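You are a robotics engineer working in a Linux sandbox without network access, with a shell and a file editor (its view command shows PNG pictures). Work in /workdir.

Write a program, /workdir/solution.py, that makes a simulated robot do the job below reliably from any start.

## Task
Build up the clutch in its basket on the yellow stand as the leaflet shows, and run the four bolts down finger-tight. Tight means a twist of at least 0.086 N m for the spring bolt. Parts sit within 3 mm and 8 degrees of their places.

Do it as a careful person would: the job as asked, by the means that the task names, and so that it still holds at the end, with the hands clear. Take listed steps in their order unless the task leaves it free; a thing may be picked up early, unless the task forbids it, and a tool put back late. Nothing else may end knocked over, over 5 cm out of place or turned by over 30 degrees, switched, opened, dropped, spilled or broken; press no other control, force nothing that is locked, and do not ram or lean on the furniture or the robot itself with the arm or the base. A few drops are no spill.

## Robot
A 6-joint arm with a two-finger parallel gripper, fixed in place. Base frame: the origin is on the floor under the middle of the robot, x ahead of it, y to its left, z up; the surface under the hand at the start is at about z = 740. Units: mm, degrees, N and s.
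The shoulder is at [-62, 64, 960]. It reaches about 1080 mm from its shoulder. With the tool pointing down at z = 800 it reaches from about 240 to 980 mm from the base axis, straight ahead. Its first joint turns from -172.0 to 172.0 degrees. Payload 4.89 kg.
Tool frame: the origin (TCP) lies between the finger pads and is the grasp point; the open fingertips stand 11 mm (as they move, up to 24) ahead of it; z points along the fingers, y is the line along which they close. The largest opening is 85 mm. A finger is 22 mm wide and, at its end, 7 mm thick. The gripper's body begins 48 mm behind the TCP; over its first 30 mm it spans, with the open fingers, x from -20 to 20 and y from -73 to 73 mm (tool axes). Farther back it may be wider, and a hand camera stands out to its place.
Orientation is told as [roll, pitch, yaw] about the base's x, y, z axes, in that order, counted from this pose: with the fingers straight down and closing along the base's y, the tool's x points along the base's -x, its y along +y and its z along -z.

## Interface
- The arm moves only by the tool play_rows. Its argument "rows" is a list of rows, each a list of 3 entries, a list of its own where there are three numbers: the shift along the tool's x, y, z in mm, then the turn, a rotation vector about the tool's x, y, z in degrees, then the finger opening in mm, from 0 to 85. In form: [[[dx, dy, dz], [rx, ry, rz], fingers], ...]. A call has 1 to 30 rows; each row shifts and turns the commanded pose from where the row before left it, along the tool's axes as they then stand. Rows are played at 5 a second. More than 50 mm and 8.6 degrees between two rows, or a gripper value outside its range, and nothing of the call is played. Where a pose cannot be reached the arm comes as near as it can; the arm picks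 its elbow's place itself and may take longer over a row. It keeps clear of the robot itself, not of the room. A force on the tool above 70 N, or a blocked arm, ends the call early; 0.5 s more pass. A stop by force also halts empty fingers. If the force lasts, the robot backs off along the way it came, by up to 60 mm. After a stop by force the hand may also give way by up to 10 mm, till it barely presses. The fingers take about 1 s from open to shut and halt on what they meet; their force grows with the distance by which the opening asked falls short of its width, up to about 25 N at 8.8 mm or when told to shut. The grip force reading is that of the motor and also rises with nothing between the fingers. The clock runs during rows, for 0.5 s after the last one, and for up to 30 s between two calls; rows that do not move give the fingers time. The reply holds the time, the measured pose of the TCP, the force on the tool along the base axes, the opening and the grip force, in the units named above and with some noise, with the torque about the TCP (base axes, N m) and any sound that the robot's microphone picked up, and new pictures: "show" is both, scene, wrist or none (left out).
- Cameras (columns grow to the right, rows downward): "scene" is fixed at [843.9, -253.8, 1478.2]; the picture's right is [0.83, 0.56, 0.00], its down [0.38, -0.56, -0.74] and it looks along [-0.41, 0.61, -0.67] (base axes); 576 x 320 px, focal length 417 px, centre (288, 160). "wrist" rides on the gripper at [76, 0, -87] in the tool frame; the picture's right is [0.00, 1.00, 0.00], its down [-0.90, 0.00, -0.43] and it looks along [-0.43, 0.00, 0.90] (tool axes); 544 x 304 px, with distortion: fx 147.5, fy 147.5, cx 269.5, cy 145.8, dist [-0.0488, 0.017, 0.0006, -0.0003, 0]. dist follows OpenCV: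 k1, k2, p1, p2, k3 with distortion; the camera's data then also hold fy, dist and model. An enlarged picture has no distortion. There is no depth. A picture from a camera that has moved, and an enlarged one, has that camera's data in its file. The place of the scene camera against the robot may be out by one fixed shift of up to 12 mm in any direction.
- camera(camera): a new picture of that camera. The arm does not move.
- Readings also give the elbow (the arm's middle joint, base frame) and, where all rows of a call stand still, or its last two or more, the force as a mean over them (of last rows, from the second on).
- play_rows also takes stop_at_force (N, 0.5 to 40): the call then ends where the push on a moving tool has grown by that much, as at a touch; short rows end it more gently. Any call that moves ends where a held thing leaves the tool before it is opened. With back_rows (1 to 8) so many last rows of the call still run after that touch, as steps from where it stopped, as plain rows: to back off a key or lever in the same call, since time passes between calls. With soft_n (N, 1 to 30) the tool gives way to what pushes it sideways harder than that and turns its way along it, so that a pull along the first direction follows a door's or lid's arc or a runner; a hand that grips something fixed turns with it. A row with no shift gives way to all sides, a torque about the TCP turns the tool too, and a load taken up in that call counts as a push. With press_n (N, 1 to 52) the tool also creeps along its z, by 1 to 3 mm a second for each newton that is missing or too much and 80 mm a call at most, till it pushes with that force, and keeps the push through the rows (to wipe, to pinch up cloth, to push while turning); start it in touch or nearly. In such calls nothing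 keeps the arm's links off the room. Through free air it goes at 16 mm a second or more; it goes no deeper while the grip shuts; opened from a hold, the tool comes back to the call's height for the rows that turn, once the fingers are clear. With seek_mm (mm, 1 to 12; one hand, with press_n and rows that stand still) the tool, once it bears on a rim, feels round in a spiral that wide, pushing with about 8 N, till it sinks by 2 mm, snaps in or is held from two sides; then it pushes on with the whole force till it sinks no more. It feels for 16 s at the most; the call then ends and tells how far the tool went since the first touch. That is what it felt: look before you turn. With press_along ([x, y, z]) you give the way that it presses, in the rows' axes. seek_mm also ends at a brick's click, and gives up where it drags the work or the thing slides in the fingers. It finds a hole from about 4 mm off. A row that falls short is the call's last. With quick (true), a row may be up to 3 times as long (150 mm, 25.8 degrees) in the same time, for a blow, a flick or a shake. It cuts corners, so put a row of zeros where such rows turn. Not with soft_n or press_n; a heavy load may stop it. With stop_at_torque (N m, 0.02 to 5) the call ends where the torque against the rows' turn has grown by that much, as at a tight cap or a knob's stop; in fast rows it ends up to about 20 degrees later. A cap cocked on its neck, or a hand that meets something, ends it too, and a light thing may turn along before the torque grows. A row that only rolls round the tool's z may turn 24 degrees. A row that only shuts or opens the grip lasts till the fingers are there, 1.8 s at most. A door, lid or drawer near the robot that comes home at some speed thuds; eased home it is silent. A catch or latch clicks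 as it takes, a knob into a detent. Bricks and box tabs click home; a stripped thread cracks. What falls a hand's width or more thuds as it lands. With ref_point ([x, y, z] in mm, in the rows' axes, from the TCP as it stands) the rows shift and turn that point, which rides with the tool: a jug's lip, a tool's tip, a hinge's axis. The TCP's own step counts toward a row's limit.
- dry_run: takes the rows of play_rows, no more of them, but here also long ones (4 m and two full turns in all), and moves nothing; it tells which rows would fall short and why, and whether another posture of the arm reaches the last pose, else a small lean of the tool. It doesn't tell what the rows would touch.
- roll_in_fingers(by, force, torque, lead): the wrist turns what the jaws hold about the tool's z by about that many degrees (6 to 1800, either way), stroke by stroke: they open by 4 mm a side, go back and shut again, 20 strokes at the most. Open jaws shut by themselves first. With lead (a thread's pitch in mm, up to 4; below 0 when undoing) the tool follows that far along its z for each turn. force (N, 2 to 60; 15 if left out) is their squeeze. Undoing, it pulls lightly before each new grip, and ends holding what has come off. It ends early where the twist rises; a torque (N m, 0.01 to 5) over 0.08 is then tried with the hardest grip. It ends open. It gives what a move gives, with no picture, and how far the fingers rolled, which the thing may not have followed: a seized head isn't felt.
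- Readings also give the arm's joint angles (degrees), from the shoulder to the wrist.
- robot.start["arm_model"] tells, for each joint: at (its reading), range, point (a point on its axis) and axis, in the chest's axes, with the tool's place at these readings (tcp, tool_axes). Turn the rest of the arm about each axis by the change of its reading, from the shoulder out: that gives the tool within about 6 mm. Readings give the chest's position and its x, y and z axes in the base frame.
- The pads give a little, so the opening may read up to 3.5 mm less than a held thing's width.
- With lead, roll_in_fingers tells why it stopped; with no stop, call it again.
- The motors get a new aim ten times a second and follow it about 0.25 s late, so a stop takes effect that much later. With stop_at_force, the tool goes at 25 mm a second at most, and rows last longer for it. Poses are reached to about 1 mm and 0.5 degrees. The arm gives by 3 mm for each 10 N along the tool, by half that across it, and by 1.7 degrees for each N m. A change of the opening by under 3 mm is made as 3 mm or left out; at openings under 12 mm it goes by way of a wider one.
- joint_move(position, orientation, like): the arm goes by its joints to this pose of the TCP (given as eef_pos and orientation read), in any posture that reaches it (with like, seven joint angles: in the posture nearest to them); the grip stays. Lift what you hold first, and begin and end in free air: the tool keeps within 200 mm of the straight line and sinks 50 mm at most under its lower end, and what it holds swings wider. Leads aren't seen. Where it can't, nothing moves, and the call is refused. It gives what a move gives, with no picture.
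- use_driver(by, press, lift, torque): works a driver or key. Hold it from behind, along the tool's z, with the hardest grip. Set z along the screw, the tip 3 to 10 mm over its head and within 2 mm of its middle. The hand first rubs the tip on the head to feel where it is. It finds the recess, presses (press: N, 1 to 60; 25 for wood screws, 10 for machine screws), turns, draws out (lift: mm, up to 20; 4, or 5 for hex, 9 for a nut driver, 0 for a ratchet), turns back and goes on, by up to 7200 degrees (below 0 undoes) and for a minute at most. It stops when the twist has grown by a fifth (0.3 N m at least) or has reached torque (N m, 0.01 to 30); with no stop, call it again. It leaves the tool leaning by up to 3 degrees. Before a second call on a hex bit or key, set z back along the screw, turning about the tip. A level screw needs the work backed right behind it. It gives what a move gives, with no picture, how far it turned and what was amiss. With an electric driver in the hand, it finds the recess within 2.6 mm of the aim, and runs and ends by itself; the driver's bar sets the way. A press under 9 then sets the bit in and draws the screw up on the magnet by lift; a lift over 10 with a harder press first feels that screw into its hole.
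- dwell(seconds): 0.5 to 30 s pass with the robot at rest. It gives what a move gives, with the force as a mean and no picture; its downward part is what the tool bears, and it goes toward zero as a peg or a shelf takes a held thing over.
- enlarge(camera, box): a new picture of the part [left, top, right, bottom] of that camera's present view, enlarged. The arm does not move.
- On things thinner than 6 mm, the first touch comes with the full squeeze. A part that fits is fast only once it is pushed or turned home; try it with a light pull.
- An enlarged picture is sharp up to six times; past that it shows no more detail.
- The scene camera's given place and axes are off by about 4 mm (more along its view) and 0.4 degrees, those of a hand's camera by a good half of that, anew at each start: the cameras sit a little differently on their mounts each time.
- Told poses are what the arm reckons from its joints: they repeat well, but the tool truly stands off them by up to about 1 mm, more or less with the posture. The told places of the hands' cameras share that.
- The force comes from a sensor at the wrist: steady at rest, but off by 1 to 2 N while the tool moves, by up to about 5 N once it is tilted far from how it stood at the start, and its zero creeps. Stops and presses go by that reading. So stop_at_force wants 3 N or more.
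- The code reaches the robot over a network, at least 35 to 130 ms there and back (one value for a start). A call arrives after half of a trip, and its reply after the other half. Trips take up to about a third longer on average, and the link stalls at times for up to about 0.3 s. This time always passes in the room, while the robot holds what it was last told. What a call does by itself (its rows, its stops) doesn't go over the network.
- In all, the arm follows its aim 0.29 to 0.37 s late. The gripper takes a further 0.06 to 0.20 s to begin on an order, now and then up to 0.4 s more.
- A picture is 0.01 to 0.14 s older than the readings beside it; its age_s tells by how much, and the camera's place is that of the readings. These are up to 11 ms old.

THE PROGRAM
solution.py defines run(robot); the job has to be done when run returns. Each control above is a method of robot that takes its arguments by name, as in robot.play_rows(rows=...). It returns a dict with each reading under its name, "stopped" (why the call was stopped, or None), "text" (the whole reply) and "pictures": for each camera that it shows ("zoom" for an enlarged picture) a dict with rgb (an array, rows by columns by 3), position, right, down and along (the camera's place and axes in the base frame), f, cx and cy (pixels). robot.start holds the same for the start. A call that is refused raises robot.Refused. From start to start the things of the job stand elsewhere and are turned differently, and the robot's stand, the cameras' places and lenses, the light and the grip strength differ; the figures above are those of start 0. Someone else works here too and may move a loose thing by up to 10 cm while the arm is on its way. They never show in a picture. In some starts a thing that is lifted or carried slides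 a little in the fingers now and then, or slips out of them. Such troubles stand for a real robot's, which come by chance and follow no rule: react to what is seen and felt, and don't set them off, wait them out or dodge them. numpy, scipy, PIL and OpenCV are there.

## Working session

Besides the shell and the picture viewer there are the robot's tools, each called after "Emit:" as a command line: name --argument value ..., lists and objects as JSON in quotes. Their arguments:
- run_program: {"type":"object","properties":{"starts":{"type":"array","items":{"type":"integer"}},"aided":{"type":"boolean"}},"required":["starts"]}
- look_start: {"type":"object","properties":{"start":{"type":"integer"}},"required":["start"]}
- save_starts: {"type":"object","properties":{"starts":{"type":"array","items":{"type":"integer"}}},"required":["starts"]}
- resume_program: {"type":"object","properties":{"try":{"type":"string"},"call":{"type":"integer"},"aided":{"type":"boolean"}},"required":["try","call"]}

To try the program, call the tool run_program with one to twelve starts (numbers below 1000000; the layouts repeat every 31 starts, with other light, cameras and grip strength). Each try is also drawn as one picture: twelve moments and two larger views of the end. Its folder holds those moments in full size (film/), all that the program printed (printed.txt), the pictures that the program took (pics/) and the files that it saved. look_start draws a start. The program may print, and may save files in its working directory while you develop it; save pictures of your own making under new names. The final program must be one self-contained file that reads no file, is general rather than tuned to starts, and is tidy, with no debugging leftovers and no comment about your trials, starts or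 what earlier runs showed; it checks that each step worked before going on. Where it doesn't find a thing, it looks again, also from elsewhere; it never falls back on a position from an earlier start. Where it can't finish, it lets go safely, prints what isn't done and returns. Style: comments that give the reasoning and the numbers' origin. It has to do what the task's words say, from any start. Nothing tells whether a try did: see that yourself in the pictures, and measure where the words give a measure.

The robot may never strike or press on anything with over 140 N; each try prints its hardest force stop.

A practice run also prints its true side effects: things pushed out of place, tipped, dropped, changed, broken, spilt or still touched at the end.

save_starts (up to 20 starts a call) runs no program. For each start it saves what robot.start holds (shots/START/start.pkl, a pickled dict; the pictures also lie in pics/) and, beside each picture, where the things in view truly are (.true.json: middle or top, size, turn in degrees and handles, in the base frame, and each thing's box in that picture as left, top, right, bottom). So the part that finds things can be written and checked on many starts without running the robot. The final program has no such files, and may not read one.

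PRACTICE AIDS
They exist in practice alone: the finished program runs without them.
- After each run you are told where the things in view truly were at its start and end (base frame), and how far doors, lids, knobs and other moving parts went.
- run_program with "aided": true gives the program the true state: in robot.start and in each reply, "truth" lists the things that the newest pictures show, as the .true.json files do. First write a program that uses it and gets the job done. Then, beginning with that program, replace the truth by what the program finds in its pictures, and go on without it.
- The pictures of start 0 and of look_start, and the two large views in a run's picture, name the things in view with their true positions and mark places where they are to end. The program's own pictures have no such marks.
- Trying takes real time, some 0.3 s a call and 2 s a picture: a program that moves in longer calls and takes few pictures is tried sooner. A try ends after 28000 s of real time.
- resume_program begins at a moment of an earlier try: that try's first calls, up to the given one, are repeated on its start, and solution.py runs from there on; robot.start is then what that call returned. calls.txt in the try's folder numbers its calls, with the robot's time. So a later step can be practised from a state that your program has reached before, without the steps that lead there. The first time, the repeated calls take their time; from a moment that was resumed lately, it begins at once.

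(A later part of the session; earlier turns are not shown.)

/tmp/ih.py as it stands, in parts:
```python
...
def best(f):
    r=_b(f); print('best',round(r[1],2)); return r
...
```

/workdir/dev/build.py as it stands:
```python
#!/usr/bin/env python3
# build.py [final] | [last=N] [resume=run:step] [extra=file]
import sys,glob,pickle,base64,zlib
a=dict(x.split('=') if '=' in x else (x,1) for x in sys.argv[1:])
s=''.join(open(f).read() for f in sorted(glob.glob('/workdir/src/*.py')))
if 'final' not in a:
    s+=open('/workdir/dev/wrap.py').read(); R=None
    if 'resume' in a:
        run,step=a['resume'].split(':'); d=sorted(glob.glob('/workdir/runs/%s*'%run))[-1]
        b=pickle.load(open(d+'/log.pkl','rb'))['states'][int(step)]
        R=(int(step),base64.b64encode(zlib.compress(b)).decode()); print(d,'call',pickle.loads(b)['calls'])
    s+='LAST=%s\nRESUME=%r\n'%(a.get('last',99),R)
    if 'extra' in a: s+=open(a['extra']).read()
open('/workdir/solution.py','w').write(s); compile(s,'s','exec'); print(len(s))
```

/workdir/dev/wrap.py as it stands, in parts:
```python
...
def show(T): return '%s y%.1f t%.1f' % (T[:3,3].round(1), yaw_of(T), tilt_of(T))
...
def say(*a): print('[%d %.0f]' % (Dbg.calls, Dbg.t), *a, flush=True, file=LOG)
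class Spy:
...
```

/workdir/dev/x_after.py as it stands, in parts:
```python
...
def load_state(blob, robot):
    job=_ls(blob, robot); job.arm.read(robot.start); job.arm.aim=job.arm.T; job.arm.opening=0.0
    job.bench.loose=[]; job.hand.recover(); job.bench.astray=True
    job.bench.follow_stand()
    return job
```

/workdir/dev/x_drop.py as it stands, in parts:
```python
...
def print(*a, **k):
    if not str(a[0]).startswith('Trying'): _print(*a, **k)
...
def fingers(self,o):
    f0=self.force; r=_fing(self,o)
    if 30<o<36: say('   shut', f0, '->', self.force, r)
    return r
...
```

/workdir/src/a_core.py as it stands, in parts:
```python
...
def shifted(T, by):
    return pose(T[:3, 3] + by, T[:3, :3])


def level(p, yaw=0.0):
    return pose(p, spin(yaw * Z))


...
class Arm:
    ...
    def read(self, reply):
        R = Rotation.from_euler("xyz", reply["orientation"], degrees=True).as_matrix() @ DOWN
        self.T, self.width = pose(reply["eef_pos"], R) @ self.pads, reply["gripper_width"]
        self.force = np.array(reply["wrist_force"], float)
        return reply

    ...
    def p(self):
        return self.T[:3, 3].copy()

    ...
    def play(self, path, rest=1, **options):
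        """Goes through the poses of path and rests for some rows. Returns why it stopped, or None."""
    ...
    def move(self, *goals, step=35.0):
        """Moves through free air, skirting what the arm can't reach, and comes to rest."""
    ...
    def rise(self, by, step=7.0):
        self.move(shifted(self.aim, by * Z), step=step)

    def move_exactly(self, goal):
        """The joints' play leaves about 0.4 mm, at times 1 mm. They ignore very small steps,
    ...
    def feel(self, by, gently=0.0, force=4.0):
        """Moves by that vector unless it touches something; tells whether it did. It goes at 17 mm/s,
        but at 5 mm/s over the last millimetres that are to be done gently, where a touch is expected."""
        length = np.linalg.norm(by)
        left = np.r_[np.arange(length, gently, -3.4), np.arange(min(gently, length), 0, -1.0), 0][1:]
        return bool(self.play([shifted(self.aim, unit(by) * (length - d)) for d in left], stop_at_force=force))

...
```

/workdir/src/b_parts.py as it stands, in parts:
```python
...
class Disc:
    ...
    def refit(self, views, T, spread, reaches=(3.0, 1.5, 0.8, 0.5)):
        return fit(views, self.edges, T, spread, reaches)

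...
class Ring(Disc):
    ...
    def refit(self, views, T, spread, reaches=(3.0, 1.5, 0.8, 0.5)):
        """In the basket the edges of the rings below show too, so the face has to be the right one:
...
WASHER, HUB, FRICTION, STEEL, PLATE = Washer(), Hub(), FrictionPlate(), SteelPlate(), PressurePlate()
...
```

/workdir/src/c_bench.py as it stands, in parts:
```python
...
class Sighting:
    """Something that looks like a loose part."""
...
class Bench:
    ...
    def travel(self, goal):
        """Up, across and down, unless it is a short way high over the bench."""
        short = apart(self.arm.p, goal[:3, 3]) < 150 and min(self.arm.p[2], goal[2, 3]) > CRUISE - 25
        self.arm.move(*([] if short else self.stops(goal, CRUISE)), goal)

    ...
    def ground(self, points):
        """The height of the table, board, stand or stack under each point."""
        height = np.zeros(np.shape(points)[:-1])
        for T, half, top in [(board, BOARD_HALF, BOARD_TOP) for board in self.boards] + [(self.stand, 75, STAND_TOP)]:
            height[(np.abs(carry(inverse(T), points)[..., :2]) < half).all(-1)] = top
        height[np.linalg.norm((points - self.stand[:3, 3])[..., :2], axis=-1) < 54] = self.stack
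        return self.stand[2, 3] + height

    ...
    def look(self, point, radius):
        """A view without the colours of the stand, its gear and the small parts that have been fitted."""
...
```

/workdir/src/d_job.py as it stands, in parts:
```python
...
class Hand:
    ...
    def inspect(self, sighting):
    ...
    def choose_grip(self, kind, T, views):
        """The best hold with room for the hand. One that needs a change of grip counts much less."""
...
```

```bash
cd /workdir && for r in runs/043_*; do echo == $r; grep -E "STOP|shut|picked|grip yaw|feel|did not" $r/log.txt | sed 's/| last best.*//; s/stopped in row//; s/the held thing left the tool; the commande/LEFT/; s/seat True//' | cut -c1-100 | tail -n +4; done
```

```text
== runs/043_start100
[67 130]    feel True went 31.4 of 35.0 [0.7 0.  1.6]
[87 163]  grip yaw -45 lean -0 w38.0  merit -13.0 H [-7.   0.  23.2] askew 0
[93 179] STOPPED  1: LEFT [380.8, 427.6, 790.3] of 1 since pick 91.8
[107 202]  grip yaw -225 lean -0 w38.0  merit -13.0 H [ 7.   0.  23.2] askew 0
[113 218]    shut [0.5 0.6 3.2] -> [ 0.1 -0.1  5.3] 37.5
[114 220] STOPPED  8: LEFT [379.3, 426.4, 810.5] of 8 since pick 132.8
[128 243]  grip yaw -240 lean -0 w38.0  merit -13.0 H [ 7.   0.  23.2] askew 0
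[132 255]    feel True went 26.1 of 27.5 [0.9 0.5 1.2]
[133 257]    shut [0.9 0.5 1.2] -> [ 0.  -0.2  3.2] 37.5
[134 259]  picked w37.3
[135 261] STOPPED  5: LEFT [376.1, 428.1, 823.2] of 19 since pick 1.7
[153 289]  grip yaw -240 lean -0 w38.0  merit -13.0 H [ 7.   0.  23.2] askew 0
[157 301]    feel True went 26.1 of 27.4 [ 1.3 -0.3  0.5]
[158 303]    shut [ 1.3 -0.3  0.5] -> [ 0.1 -0.2  2.7] 37.3
[159 305]  picked w37.3
[181 346]    feel True went 31.8 of 35.0 [ 0.4 -1.   1.3]
[197 373]  grip yaw -0 lean -0 w38.0  merit -13.0 H [-7.   0.  23.2] askew 0
[201 384]    feel True went 25.7 of 27.0 [ 0.2 -0.4  0.5]
[202 386]    shut [ 0.2 -0.4  0.5] -> [-0.1 -1.2  2.9] 37.3
[203 388]  picked w37.3
[229 436]    feel True went 32.1 of 35.0 [0.  0.1 0.1]
[245 462]  grip yaw -15 lean -0 w38.0  merit -13.0 H [-7.   0.  23.2] askew 0
[250 476]    feel True went 24.6 of 26.2 [ 0.7 -0.3  1. ]
[251 478] STOPPED  1: LEFT [385.6, 434.8, 790.6] of 1 since pick 89.9
[252 478] STOPPED  1: LEFT [385.6, 434.8, 790.6] of 3 since pick 90.5
[270 507]  grip yaw -195 lean -0 w38.0  merit -13.0 H [ 7.   0.  23.2] askew 0
[274 520]    feel True went 26.2 of 27.5 [0.3 0.7 1.1]
[275 522]    shut [0.3 0.7 1.1] -> [0.4 0.6 2.5] 37.3
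[276 524]  picked w37.3
== runs/043_start101
[67 130]    feel True went 32.4 of 35.0 [ 0.1 -0.6  0.5]
[87 162]  grip yaw 15 lean -0 w38.0  merit -13.0 H [ 7.   0.  23.2] askew 0
[92 176]    feel True went 25.5 of 26.8 [0. 0. 1.]
[93 177]    shut [0. 0. 1.] -> [-0.7  1.5  6.4] 31.9
[94 178] TROUBLE the fingers did not close on the thrust washer 
[108 201]  grip yaw -150 lean -0 w38.0  merit -13.0 H [-7.  -0.  23.2] askew 0
[112 214]    feel True went 25.5 of 27.1 [0.2 0.2 0.8]
[113 216] STOPPED  1: LEFT [24.2, 626.9, 790.8] of 1 since pick 129.0
[127 240]  grip yaw 15 lean -0 w38.0  merit -13.0 H [ 7.   0.  23.2] askew 0
[131 253]    feel True went 24.7 of 26.3 [-0.2 -0.2  1.4]
[132 254] STOPPED  1: LEFT [23.9, 628.2, 791.0] of 1 since pick 167.1
[150 282]  grip yaw -165 lean -0 w38.0  merit -13.0 H [-7.   0.  23.2] askew 0
[155 297]    shut [-0.3 -0.4  4.2] -> [-1.   1.   6.6] 37.2
[156 299]  picked w37.2
[176 331]  grip yaw -195 lean -0 w38.0  merit -13.0 H [ 7.   0.  23.2] askew 0
[183 348]    shut [0.3 0.3 2.6] -> [-0.6 -0.3  5.5] 37.7
[184 350] STOPPED  4: LEFT [65.6, 627.0, 800.3] of 8 since pick 50.3
[198 372]  grip yaw -195 lean -0 w38.0  merit -13.0 H [ 7.   0.  23.2] askew 0
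[203 387]    shut [0.  0.1 3.7] -> [-0.7 -0.7  6. ] 37.2
[204 389]  picked w37.2
[230 438]    feel True went 32.3 of 35.0 [-0.1 -0.2  1. ]
[246 466]  grip yaw -195 lean -0 w38.0  merit -13.0 H [ 7.   0.  23.2] askew 0
[253 483] STOPPED  1: LEFT [67.3, 629.6, 790.7] of 1 since pick 93.8
[267 506]  grip yaw -15 lean -0 w38.0  merit -13.0 H [-7.   0.  23.2] askew 0
[274 524] STOPPED  1: LEFT [68.4, 629.7, 789.1] of 1 since pick 135.3
[304 602]  grip yaw -223 lean -13 w38.0  merit -7.6 H [ 0.1 -0.  23.2] askew 6
[310 616]    shut [0.9 0.2 0.9] -> [1.2 0.6 3.6] 37.2
[311 619]  picked w37.2
== runs/043_start104
[76 172]  grip yaw 75 lean -0 w38.0  merit -4.0 H [ 0.   0.  23.2] askew 0
[82 190]    shut [0.2 0.  0.8] -> [-0.8 -1.1  7.6] 32.0
[83 192] TROUBLE the fingers did not close on the thrust washer 
[107 236]  grip yaw -240 lean -0 w38.0  merit -4.0 H [ 0.   0.  23.2] askew 0
[114 251]    shut [ 0.7 -0.4  0.6] -> [-0.8 -1.6  4.8] 37.6
[115 252] STOPPED  3: LEFT [547.7, 621.0, 772.1] of 8 since pick 163.2
[135 291]  grip yaw -240 lean -0 w38.0  merit -4.0 H [ 0.   0.  23.2] askew 0
[141 306] STOPPED  1: LEFT [551.0, 622.7, 765.3] of 1 since pick 216.8
[161 345]  grip yaw 60 lean -0 w38.0  merit -4.0 H [ 0.   0.  23.2] askew 0
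[167 361]    shut [0.3 0.  2.9] -> [ 0.2 -0.1  5.3] 38.1
[168 363]  picked w38.1
== runs/043_start139
[64 116]  grip yaw 90 lean -0 w38.0  merit -13.0 H [-7.   0.  23.2] askew 0
[70 130]    feel True went 26.3 of 27.6 [-0.2  0.2  0.7]
[71 131]    shut [-0.2  0.2  0.7] -> [0.3 0.4 2.5] 37.5
[72 133]  picked w37.5
[98 179]    feel True went 32.2 of 35.0 [ 0.1  0.3 -0.1]
[114 206]  grip yaw -255 lean -0 w38.0  merit -13.0 H [-7.   0.  23.2] askew 0
[121 222] STOPPED  1: LEFT [375.7, 432.3, 791.4] of 1 since pick 88.4
[135 243]  grip yaw -75 lean -0 w38.0  merit -13.0 H [ 7.   0.  23.2] askew 0
[142 260]    shut [-1.   0.7  2.8] -> [ 0.5 -0.7  8.9] 36.8
[143 261] STOPPED  3: LEFT [377.8, 433.5, 795.6] of 8 since pick 128.3
[161 290]  grip yaw -75 lean -0 w38.0  merit -13.0 H [ 7.  -0.  23.2] askew 0
[166 304]    feel True went 25.5 of 26.8 [-0.1  0.7  0.2]
[167 306] STOPPED  1: LEFT [377.9, 433.1, 790.8] of 1 since pick 172.9
[181 329]  grip yaw -255 lean -0 w38.0  merit -13.0 H [-7.   0.  23.2] askew 0
[187 344]    feel True went 23.2 of 24.7 [-1.3  0.5  0.6]
[188 346] STOPPED  1: LEFT [375.1, 432.7, 791.1] of 1 since pick 212.6
[204 379]    feel True went 31.0 of 35.0 [-0.2  0.3  0.9]
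[224 411]  grip yaw -75 lean -0 w38.0  merit -13.0 H [ 7.   0.  23.2] askew 0
[228 423]    feel True went 24.4 of 26.0 [-0.6  0.4 -0.1]
[229 425] STOPPED  1: LEFT [373.1, 430.3, 790.8] of 1 since pick 292.0
[243 448]  grip yaw -244 lean -0 w38.0  merit -13.0 H [-7.   0.  23.2] askew 0
[248 462] STOPPED  1: the force on the tool passed its limit at  [370.2, 430.3, 791.4] of 1 since pi
[248 462] STOPS 1, the hardest at 70 N  1: the force on the tool passed its limit at 70 N (the readi
[248 462]    shut [-0.2  1.2  2.2] -> [0.  0.6 5.4] 30.8
[249 464] TROUBLE the fingers did not close on the thrust washer 
[263 486]  grip yaw -75 lean -0 w38.0  merit -13.0 H [ 7.  -0.  23.2] askew 0
[267 499]    feel True went 23.2 of 24.4 [-0.8  0.8  0.6]
[268 501] STOPPED  1: LEFT [372.6, 431.5, 790.9] of 1 since pick 367.8
[286 530]  grip yaw -240 lean -0 w38.0  merit -13.0 H [-7.  -0.  23.2] askew 0
[291 544]    shut [-0.5  0.1  2.2] -> [-1.4  0.1  6.1] 38.0
[292 546]  picked w38.0
```

```bash
cd /workdir && cat > dev/x_pinch.py <<'E'

def run(robot):
    robot=Spy(robot); job=load_state(zlib.decompress(base64.b64decode(RESUME[1])), robot)
    arm, bench, hand=job.arm, job.bench, job.hand
    arm.read(robot.start); arm.aim=arm.T
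    T, views=hand.inspect(Sighting(WASHER, np.array(SPOT), 1.0))
    T=level(T[:3,3], 0); floor=T[2,3]=bench.ground(T[:3,3][None])[0]
    res={}
    for n in range(N):
        name=VARS[n % len(VARS)]
        try:
            grip=hand.choose_grip(WASHER, T, views); arm.opening=max(grip.opening, 40)
            bench.travel(shifted(grip.tool, 32*Z))
            view=bench.look(T[:3,3], 36)
            T2, share=best([WASHER.refit([view], shifted(T, d), [3,3,0.1,0.3,0.3,0.5]) for d in (0*X, 4*X, -4*X, 4*Y, -4*Y)])
            if share < 0.5:
                T, views=hand.inspect(Sighting(WASHER, T[:3,3], 1.0)); say('relocated', show(T)); continue
            tool=shifted(grip.tool, (T2-T)[:3,3]); T=level([*T2[:2,3], floor], 0)
            arm.move_exactly(shifted(tool, 12*Z))
            t=arm.feel((tool[2,3]-arm.p[2]-2.5-(2 if 'deep' in name else 0))*Z, gently=7 if 'deep' in name else 5); z0=arm.p[2]; f0=arm.force[2]
            if 'load' in name: arm.play([shifted(arm.aim, -1.5*Z)])
            if 'ease' in name: arm.play([shifted(arm.aim, 0.6*Z)])
            f1=arm.force[2]; ok='held'
            try:
                if 'step' in name: arm.fingers(39.3)
                arm.fingers(36.2 if 'light' in name else 0 if 'full' in name else 34.5)
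                z1, f2, w1=arm.p[2], arm.force[2], arm.width
                if not 36.8 < arm.width < 39: ok='missed'
                else:
                    arm.rise(24, step=6); arm.move(shifted(arm.aim, 10*Z)); arm.move(shifted(arm.aim, -10*Z))
                    if not 36.8 < arm.width < 39: ok='lost'
                    else: arm.move(shifted(arm.aim, -21.5*Z), step=8)
            except Trouble as e: ok='left'; z1, f2, w1=arm.p[2], arm.force[2], arm.width
            say('TRY', name, ok, 'touch', t, 'z %.1f -> %.1f' % (z0-floor, z1-floor), 'f', f0, f1, f2, 'w', w1, 'aside', grip.H[0,3].round())
            res.setdefault(name, []).append(ok)
            for _ in range(2):
                try:
                    arm.play([shifted(arm.aim, 1.5*Z)] if ok!='held' else []); arm.fingers(43); arm.rise(30); break
                except Trouble: pass
        except Trouble as e:
            try: arm.rise(20)
            except Trouble: pass
            T, views=hand.inspect(Sighting(WASHER, T[:3,3], 1.0))
    for k, v in res.items(): print(k, v.count('held'), 'of', len(v), v)
SPOT=[549, 621, 742.]; N=56
VARS=['base', 'deep', 'deep light', 'deep step light', 'deep load', 'deep load step light', 'deep ease step light']
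E
python3 dev/build.py resume=043_start104:2 extra=dev/x_pinch.py
```

```text
/workdir/runs/043_start104 call 31
643961
```

Emit:
resume_program --try "043_start104" --call 76 --aided true

```text
start 104: the program ran to its end; ended at 1507 s after 710 calls; force stops 0; side effects: none; picture: runs/044_start104/film.png
truly, at the start (base frame, mm): clutch basket middle [415.0, 464.0, 766.0], turned 6.0 degrees; thrust washer middle [150.0, 437.0, 758.0], turned 2.0 degrees; clutch hub middle [233.0, 311.0, 772.0], turned 25.0 degrees; friction plate middle [78.0, 359.0, 758.0], turned 2.0 degrees; steel plate middle [761.0, 375.0, 758.0], turned 1.0 degrees; friction plate middle [72.0, 509.0, 758.0], turned 2.0 degrees; steel plate middle [758.0, 525.0, 758.0], turned 1.0 degrees; friction plate middle [222.0, 515.0, 758.0], turned 2.0 degrees; pressure plate middle [622.0, 516.0, 760.0], turned 89.0 degrees; lifter pin middle [839.0, 420.0, 751.0], turned 26.0 degrees; clutch spring middle [734.0, 277.0, 748.0], turned -154.0 degrees; clutch spring middle [442.0, 612.0, 752.0], turned -13.0 degrees; clutch spring middle [512.0, 514.0, 748.0], turned -176.0 degrees; clutch spring middle [611.0, 283.0, 752.0], turned -60.0 degrees; spring bolt middle [633.0, 365.0, 759.0], turned -29.0 degrees; spring bolt middle [686.0, 366.0, 759.0], turned -63.0 degrees
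truly, at the end (base frame, mm): clutch basket middle [415.0, 464.0, 766.0], turned 6.0 degrees; thrust washer middle [539.0, 622.0, 741.0], turned 41.0 degrees; clutch hub middle [233.0, 311.0, 772.0], turned 25.0 degrees; friction plate middle [78.0, 359.0, 758.0], turned 2.0 degrees; steel plate middle [761.0, 375.0, 758.0], turned 1.0 degrees; steel plate middle [758.0, 525.0, 758.0], turned 1.0 degrees; friction plate middle [222.0, 515.0, 758.0], turned 2.0 degrees; pressure plate middle [622.0, 516.0, 760.0], turned 89.0 degrees; lifter pin middle [839.0, 420.0, 751.0], turned 26.0 degrees; clutch spring middle [734.0, 277.0, 748.0], turned -154.0 degrees; clutch spring middle [442.0, 612.0, 752.0], turned -13.0 degrees; clutch spring middle [512.0, 514.0, 748.0], turned -176.0 degrees; clutch spring middle [611.0, 283.0, 752.0], turned -60.0 degrees; spring bolt middle [633.0, 365.0, 759.0], turned -29.0 degrees; spring bolt middle [686.0, 366.0, 759.0], turned -63.0 degrees; spring bolt middle [533.0, 323.0, 751.0], turned 17.0 degrees
base 7 of 8 ['left', 'held', 'held', 'held', 'held', 'held', 'held', 'held']
deep 7 of 8 ['left', 'held', 'held', 'held', 'held', 'held', 'held', 'held']
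deep light 5 of 8 ['held', 'left', 'held', 'left', 'held', 'held', 'held', 'left']
deep step light 5 of 8 ['held', 'left', 'held', 'held', 'left', 'held', 'held', 'left']
deep load 8 of 8 ['held', 'held', 'held', 'held', 'held', 'held', 'held', 'held']
deep load step light 3 of 8 ['left', 'held', 'left', 'left', 'held', 'held', 'left', 'left']
deep ease step light 5 of 8 ['held', 'left', 'left', 'held', 'left', 'held', 'held', 'held']
```

```bash
cd /workdir && cp dev/final_v2.py solution.py; grep -E "TRY|STOPS|reloc" runs/044_start104/log.txt | sed 's/^\[[^]]*\] //' | sort | cut -c1-120
```

```text
TRY base held touch False z 21.2 -> 23.0 f 1.4 1.4 4.6 w 37.1 aside 0.0
TRY base held touch False z 21.2 -> 23.1 f 1.5 1.5 3.9 w 37.1 aside 0.0
TRY base held touch False z 21.3 -> 22.9 f 1.1 1.1 4.1 w 37.1 aside 0.0
TRY base held touch False z 21.3 -> 23.1 f 2.7 2.7 7.0 w 37.1 aside 0.0
TRY base held touch False z 21.4 -> 22.9 f 0.1 0.1 3.7 w 37.1 aside 0.0
TRY base held touch False z 21.4 -> 23.0 f 0.4 0.4 4.2 w 37.1 aside 0.0
TRY base held touch True z 21.4 -> 22.8 f 0.7 0.7 4.1 w 37.1 aside 0.0
TRY base left touch False z 21.4 -> 25.1 f 3.0 3.0 0.4 w 34.4 aside 0.0
TRY deep ease step light held touch True z 21.1 -> 22.8 f 0.6 0.3 3.3 w 37.1 aside 0.0
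TRY deep ease step light held touch True z 21.3 -> 23.0 f 0.9 0.6 3.3 w 37.1 aside 0.0
TRY deep ease step light held touch True z 21.4 -> 22.8 f 0.6 0.1 2.2 w 37.1 aside 0.0
TRY deep ease step light held touch True z 21.5 -> 22.9 f 1.3 0.9 3.8 w 37.1 aside 0.0
TRY deep ease step light held touch True z 21.5 -> 23.1 f 0.7 0.5 2.5 w 37.1 aside 0.0
TRY deep ease step light left touch False z 21.2 -> 23.0 f 3.1 3.0 1.0 w 37.1 aside 0.0
TRY deep ease step light left touch True z 21.3 -> 22.7 f 1.2 0.7 0.8 w 37.1 aside 0.0
TRY deep ease step light left touch True z 21.5 -> 23.0 f 0.1 -0.2 0.5 w 37.1 aside 0.0
TRY deep held touch True z 21.3 -> 23.0 f 0.5 0.5 3.5 w 37.1 aside 0.0
TRY deep held touch True z 21.4 -> 22.8 f 1.1 1.1 4.2 w 37.1 aside 0.0
TRY deep held touch True z 21.4 -> 23.0 f 0.1 0.1 4.1 w 37.1 aside 0.0
TRY deep held touch True z 21.4 -> 23.0 f 1.1 1.1 3.8 w 37.1 aside 0.0
TRY deep held touch True z 21.4 -> 23.0 f 1.1 1.1 4.5 w 37.1 aside 0.0
TRY deep held touch True z 21.4 -> 23.1 f 0.7 0.7 4.0 w 37.1 aside 0.0
TRY deep held touch True z 21.5 -> 23.0 f 0.7 0.7 4.0 w 37.1 aside 0.0
TRY deep left touch True z 21.4 -> 37.7 f 0.7 0.7 0.1 w 34.4 aside 0.0
TRY deep light held touch True z 21.3 -> 22.9 f 0.9 0.9 3.2 w 37.1 aside 0.0
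TRY deep light held touch True z 21.4 -> 22.9 f 0.3 0.3 3.1 w 37.1 aside 0.0
TRY deep light held touch True z 21.4 -> 22.9 f 1.1 1.1 3.6 w 37.1 aside 0.0
TRY deep light held touch True z 21.4 -> 23.0 f 0.6 0.6 2.8 w 37.1 aside 0.0
TRY deep light held touch True z 21.6 -> 23.0 f 0.8 0.8 2.8 w 37.1 aside 0.0
TRY deep light left touch True z 21.3 -> 39.0 f 0.7 0.7 -0.4 w 36.5 aside 0.0
TRY deep light left touch True z 21.4 -> 22.8 f 0.5 0.5 0.5 w 37.1 aside 0.0
TRY deep light left touch True z 21.4 -> 22.9 f 0.6 0.6 0.6 w 37.1 aside 0.0
TRY deep load held touch True z 21.1 -> 22.9 f 0.6 4.4 6.7 w 37.1 aside 0.0
TRY deep load held touch True z 21.1 -> 23.0 f 0.9 4.8 6.2 w 37.1 aside 0.0
TRY deep load held touch True z 21.2 -> 23.2 f 0.6 4.2 5.7 w 37.1 aside 0.0
TRY deep load held touch True z 21.3 -> 23.0 f 0.5 4.4 6.5 w 37.1 aside 0.0
TRY deep load held touch True z 21.4 -> 22.9 f 0.5 2.8 6.5 w 37.1 aside 0.0
TRY deep load held touch True z 21.4 -> 22.9 f 1.0 4.8 6.2 w 37.1 aside 0.0
TRY deep load held touch True z 21.4 -> 23.0 f 0.9 5.0 6.5 w 37.1 aside 0.0
TRY deep load held touch True z 21.5 -> 23.1 f 0.6 2.9 6.9 w 37.1 aside 0.0
TRY deep load step light held touch True z 21.3 -> 22.9 f 0.2 3.7 5.6 w 37.1 aside 0.0
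TRY deep load step light held touch True z 21.4 -> 22.9 f 1.3 5.0 7.8 w 37.1 aside 0.0
TRY deep load step light held touch True z 21.4 -> 23.0 f 0.6 4.6 5.9 w 37.1 aside 0.0
TRY deep load step light left touch True z 21.3 -> 36.1 f 0.9 4.8 -0.3 w 36.0 aside 0.0
TRY deep load step light left touch True z 21.4 -> 22.9 f 0.9 2.8 1.0 w 37.1 aside 0.0
TRY deep load step light left touch True z 21.4 -> 30.0 f 1.2 4.5 -0.2 w 36.8 aside 0.0
TRY deep load step light left touch True z 21.4 -> 31.4 f 0.5 4.4 -0.9 w 37.1 aside 0.0
TRY deep load step light left touch True z 21.5 -> 22.8 f 1.0 4.7 1.5 w 37.1 aside 0.0
TRY deep step light held touch False z 21.4 -> 22.8 f 3.6 3.6 8.4 w 37.1 aside 0.0
TRY deep step light held touch False z 21.4 -> 22.9 f 4.7 4.7 9.4 w 37.1 aside 0.0
TRY deep step light held touch True z 21.4 -> 23.1 f 0.6 0.6 2.9 w 37.1 aside 0.0
TRY deep step light held touch True z 21.5 -> 22.9 f 1.2 1.2 3.1 w 37.1 aside 0.0
TRY deep step light held touch True z 21.5 -> 23.2 f 0.1 0.1 3.7 w 37.1 aside 0.0
TRY deep step light left touch True z 21.3 -> 23.0 f 0.8 0.8 0.6 w 37.1 aside 0.0
TRY deep step light left touch True z 21.5 -> 23.0 f 0.9 0.9 0.6 w 37.1 aside 0.0
TRY deep step light left touch True z 21.5 -> 31.8 f 0.8 0.8 -0.3 w 36.5 aside 0.0
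```

```bash
cd /workdir; ls; ls dev | head -80; wc -l src/*.py solution.py; diff <(cat dev/src_bak7/*.py) <(cat src/*.py)
```

```text
dev
pics
runs
shots
solution.py
src
start0
P0.pkl
aside.pkl
build.py
cal.pkl
cases.py
e1.py
e2.py
e3.py
e4.py
e5.py
ed.py
ev_disc.py
faults.py
final_v1.py
final_v2.py
fl.sh
geo.py
inhand.pkl
ld.py
leans.py
lib0.py
m1.py
m2.py
m3.py
m4.py
m5.py
m6.py
mid.py
mont.py
off139.py
offw.py
pinrate.py
s136.png
s139.png
sheet.png
sheet.py
src_bak1
src_bak2
src_bak3
src_bak4
src_bak5
src_bak6
src_bak7
t_small.py
t_spot.py
wrap.py
x1.py
x2.py
x_after.py
x_drop.py
x_pinch.py
   591 src/a_core.py
   451 src/b_parts.py
   484 src/c_bench.py
   548 src/d_job.py
  2052 solution.py
  4126 total
1222c1222,1223
<         """Looks down on the guess from 430 mm. Returns the stand's pose, a wide and a near view; else None."""
---
>         """Looks down on the guess from 430 mm. Returns the stand's pose, a wide and a near view; else None.
>         The guess itself is tried too, since brass bolts in the stand make it hard to spot."""
1224,1232c1225,1232
<         wide = self.eyes.look(guess, 1000)
<         guess = self.spot_stand(wide)
<         if guess is not None:
<             view, plan = self.eyes.look(guess, 150), Plan(guess, 140, 1.5)
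<             score, stand = best_square(plan, *plan.lay([view], TABLE + STAND_TOP, lambda v: v.hue["gold"]),
<                                        75, range(0, 90, 2), 6)
<             if score > 0.3:
<                 return stand, wide, view
<         return None
---
>         wide, found = self.eyes.look(guess, 1000), []
>         for spot in (self.spot_stand(wide), guess):
>             if spot is not None and not (found and apart(found[0][1][:3, 3], spot) < 25):
>                 view, plan = self.eyes.look(spot, 150), Plan(spot, 140, 1.5)
>                 yellow, seen = plan.lay([view], TABLE + STAND_TOP, lambda v: v.hue["gold"])
>                 found.append((*best_square(plan, yellow, seen, 75, range(0, 90, 2), 6), view))
>         score, stand, view = max(found, key=lambda t: t[0])
>         return (stand, wide, view) if score > 0.3 else None
1384c1384
<         if kind in (BOLT, PIN):      # the stand has the one's colour and its gear the other's
---
>         if kind in (BOLT, PIN):      # the stand has the one's colour and its gear the other's, as drawn too
1385a1386
>             plan.blind |= self.on_leaflet(plan.points(z))
1401,1405d1401
<         if len(self.leaflet):
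<             along, back = unit(self.leaflet[1] - self.leaflet[0]), spot - self.leaflet[0]
<             depth = back @ np.cross(Z, along)
<             if depth > -8 and -0.6 * depth < back @ along < 440 + 0.6 * depth:
<                 return True
1407c1403,1412
<         return abs(x) > 620 or abs(y) > 400 or apart(spot, self.stand[:3, 3]) < (70 if kind is SPRING else 45)
---
>         return (abs(x) > 620 or abs(y) > 400 or self.on_leaflet(spot)
>                 or apart(spot, self.stand[:3, 3]) < (70 if kind is SPRING else 45))
> 
>     def on_leaflet(self, points):
>         """Which places just over the table are hidden by the leaflet, seen from in front of it."""
>         if not len(self.leaflet):
>             return False
>         along, back = unit(self.leaflet[1] - self.leaflet[0]), points - self.leaflet[0]
>         depth = back @ np.cross(Z, along)
>         return (depth > 0) & (np.abs(back @ along - 220) < 220 + 0.6 * depth)
1612c1617,1619
<             if kind.radius < 20:
---
>             if kind is WASHER and tilt_of(T) < 10 and apart(middle, bench.stand[:3, 3]) < 40:
>                 self.draw_in(middle)
>             elif kind.radius < 20:
1765a1773,1787
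> 
>     def draw_in(self, spot):
>         """A washer that lies flat against the basket's wall leaves the hand no room. The fingertips
>         press on its face, either side of its hole, and draw it up to the shaft, 29 mm from the axis."""
>         arm, centre = self.arm, self.bench.stand[:3, 3]
>         azimuth, inward = arm.azimuth(spot), heading(bearing(centre - spot))
>         R = pointing(azimuth + wrap(bearing(inward) - azimuth, 180))
>         arm.opening = 23.0
>         self.bench.travel(pose(spot + 5 * inward + (tip_reach(23) + 32) * Z, R))      # 5 mm in, to clear the wall
>         if arm.feel(-35 * Z, gently=10):
>             start = shifted(arm.T, -1.5 * Z)      # a push of 5 N
>             way = np.linspace(0, apart(spot, centre) - 28, 8)
>             arm.play([start] + [shifted(start, by * inward) for by in way], stop_at_force=20)
>             self.bench.doubted = []
>         arm.rise(40, step=12)
```

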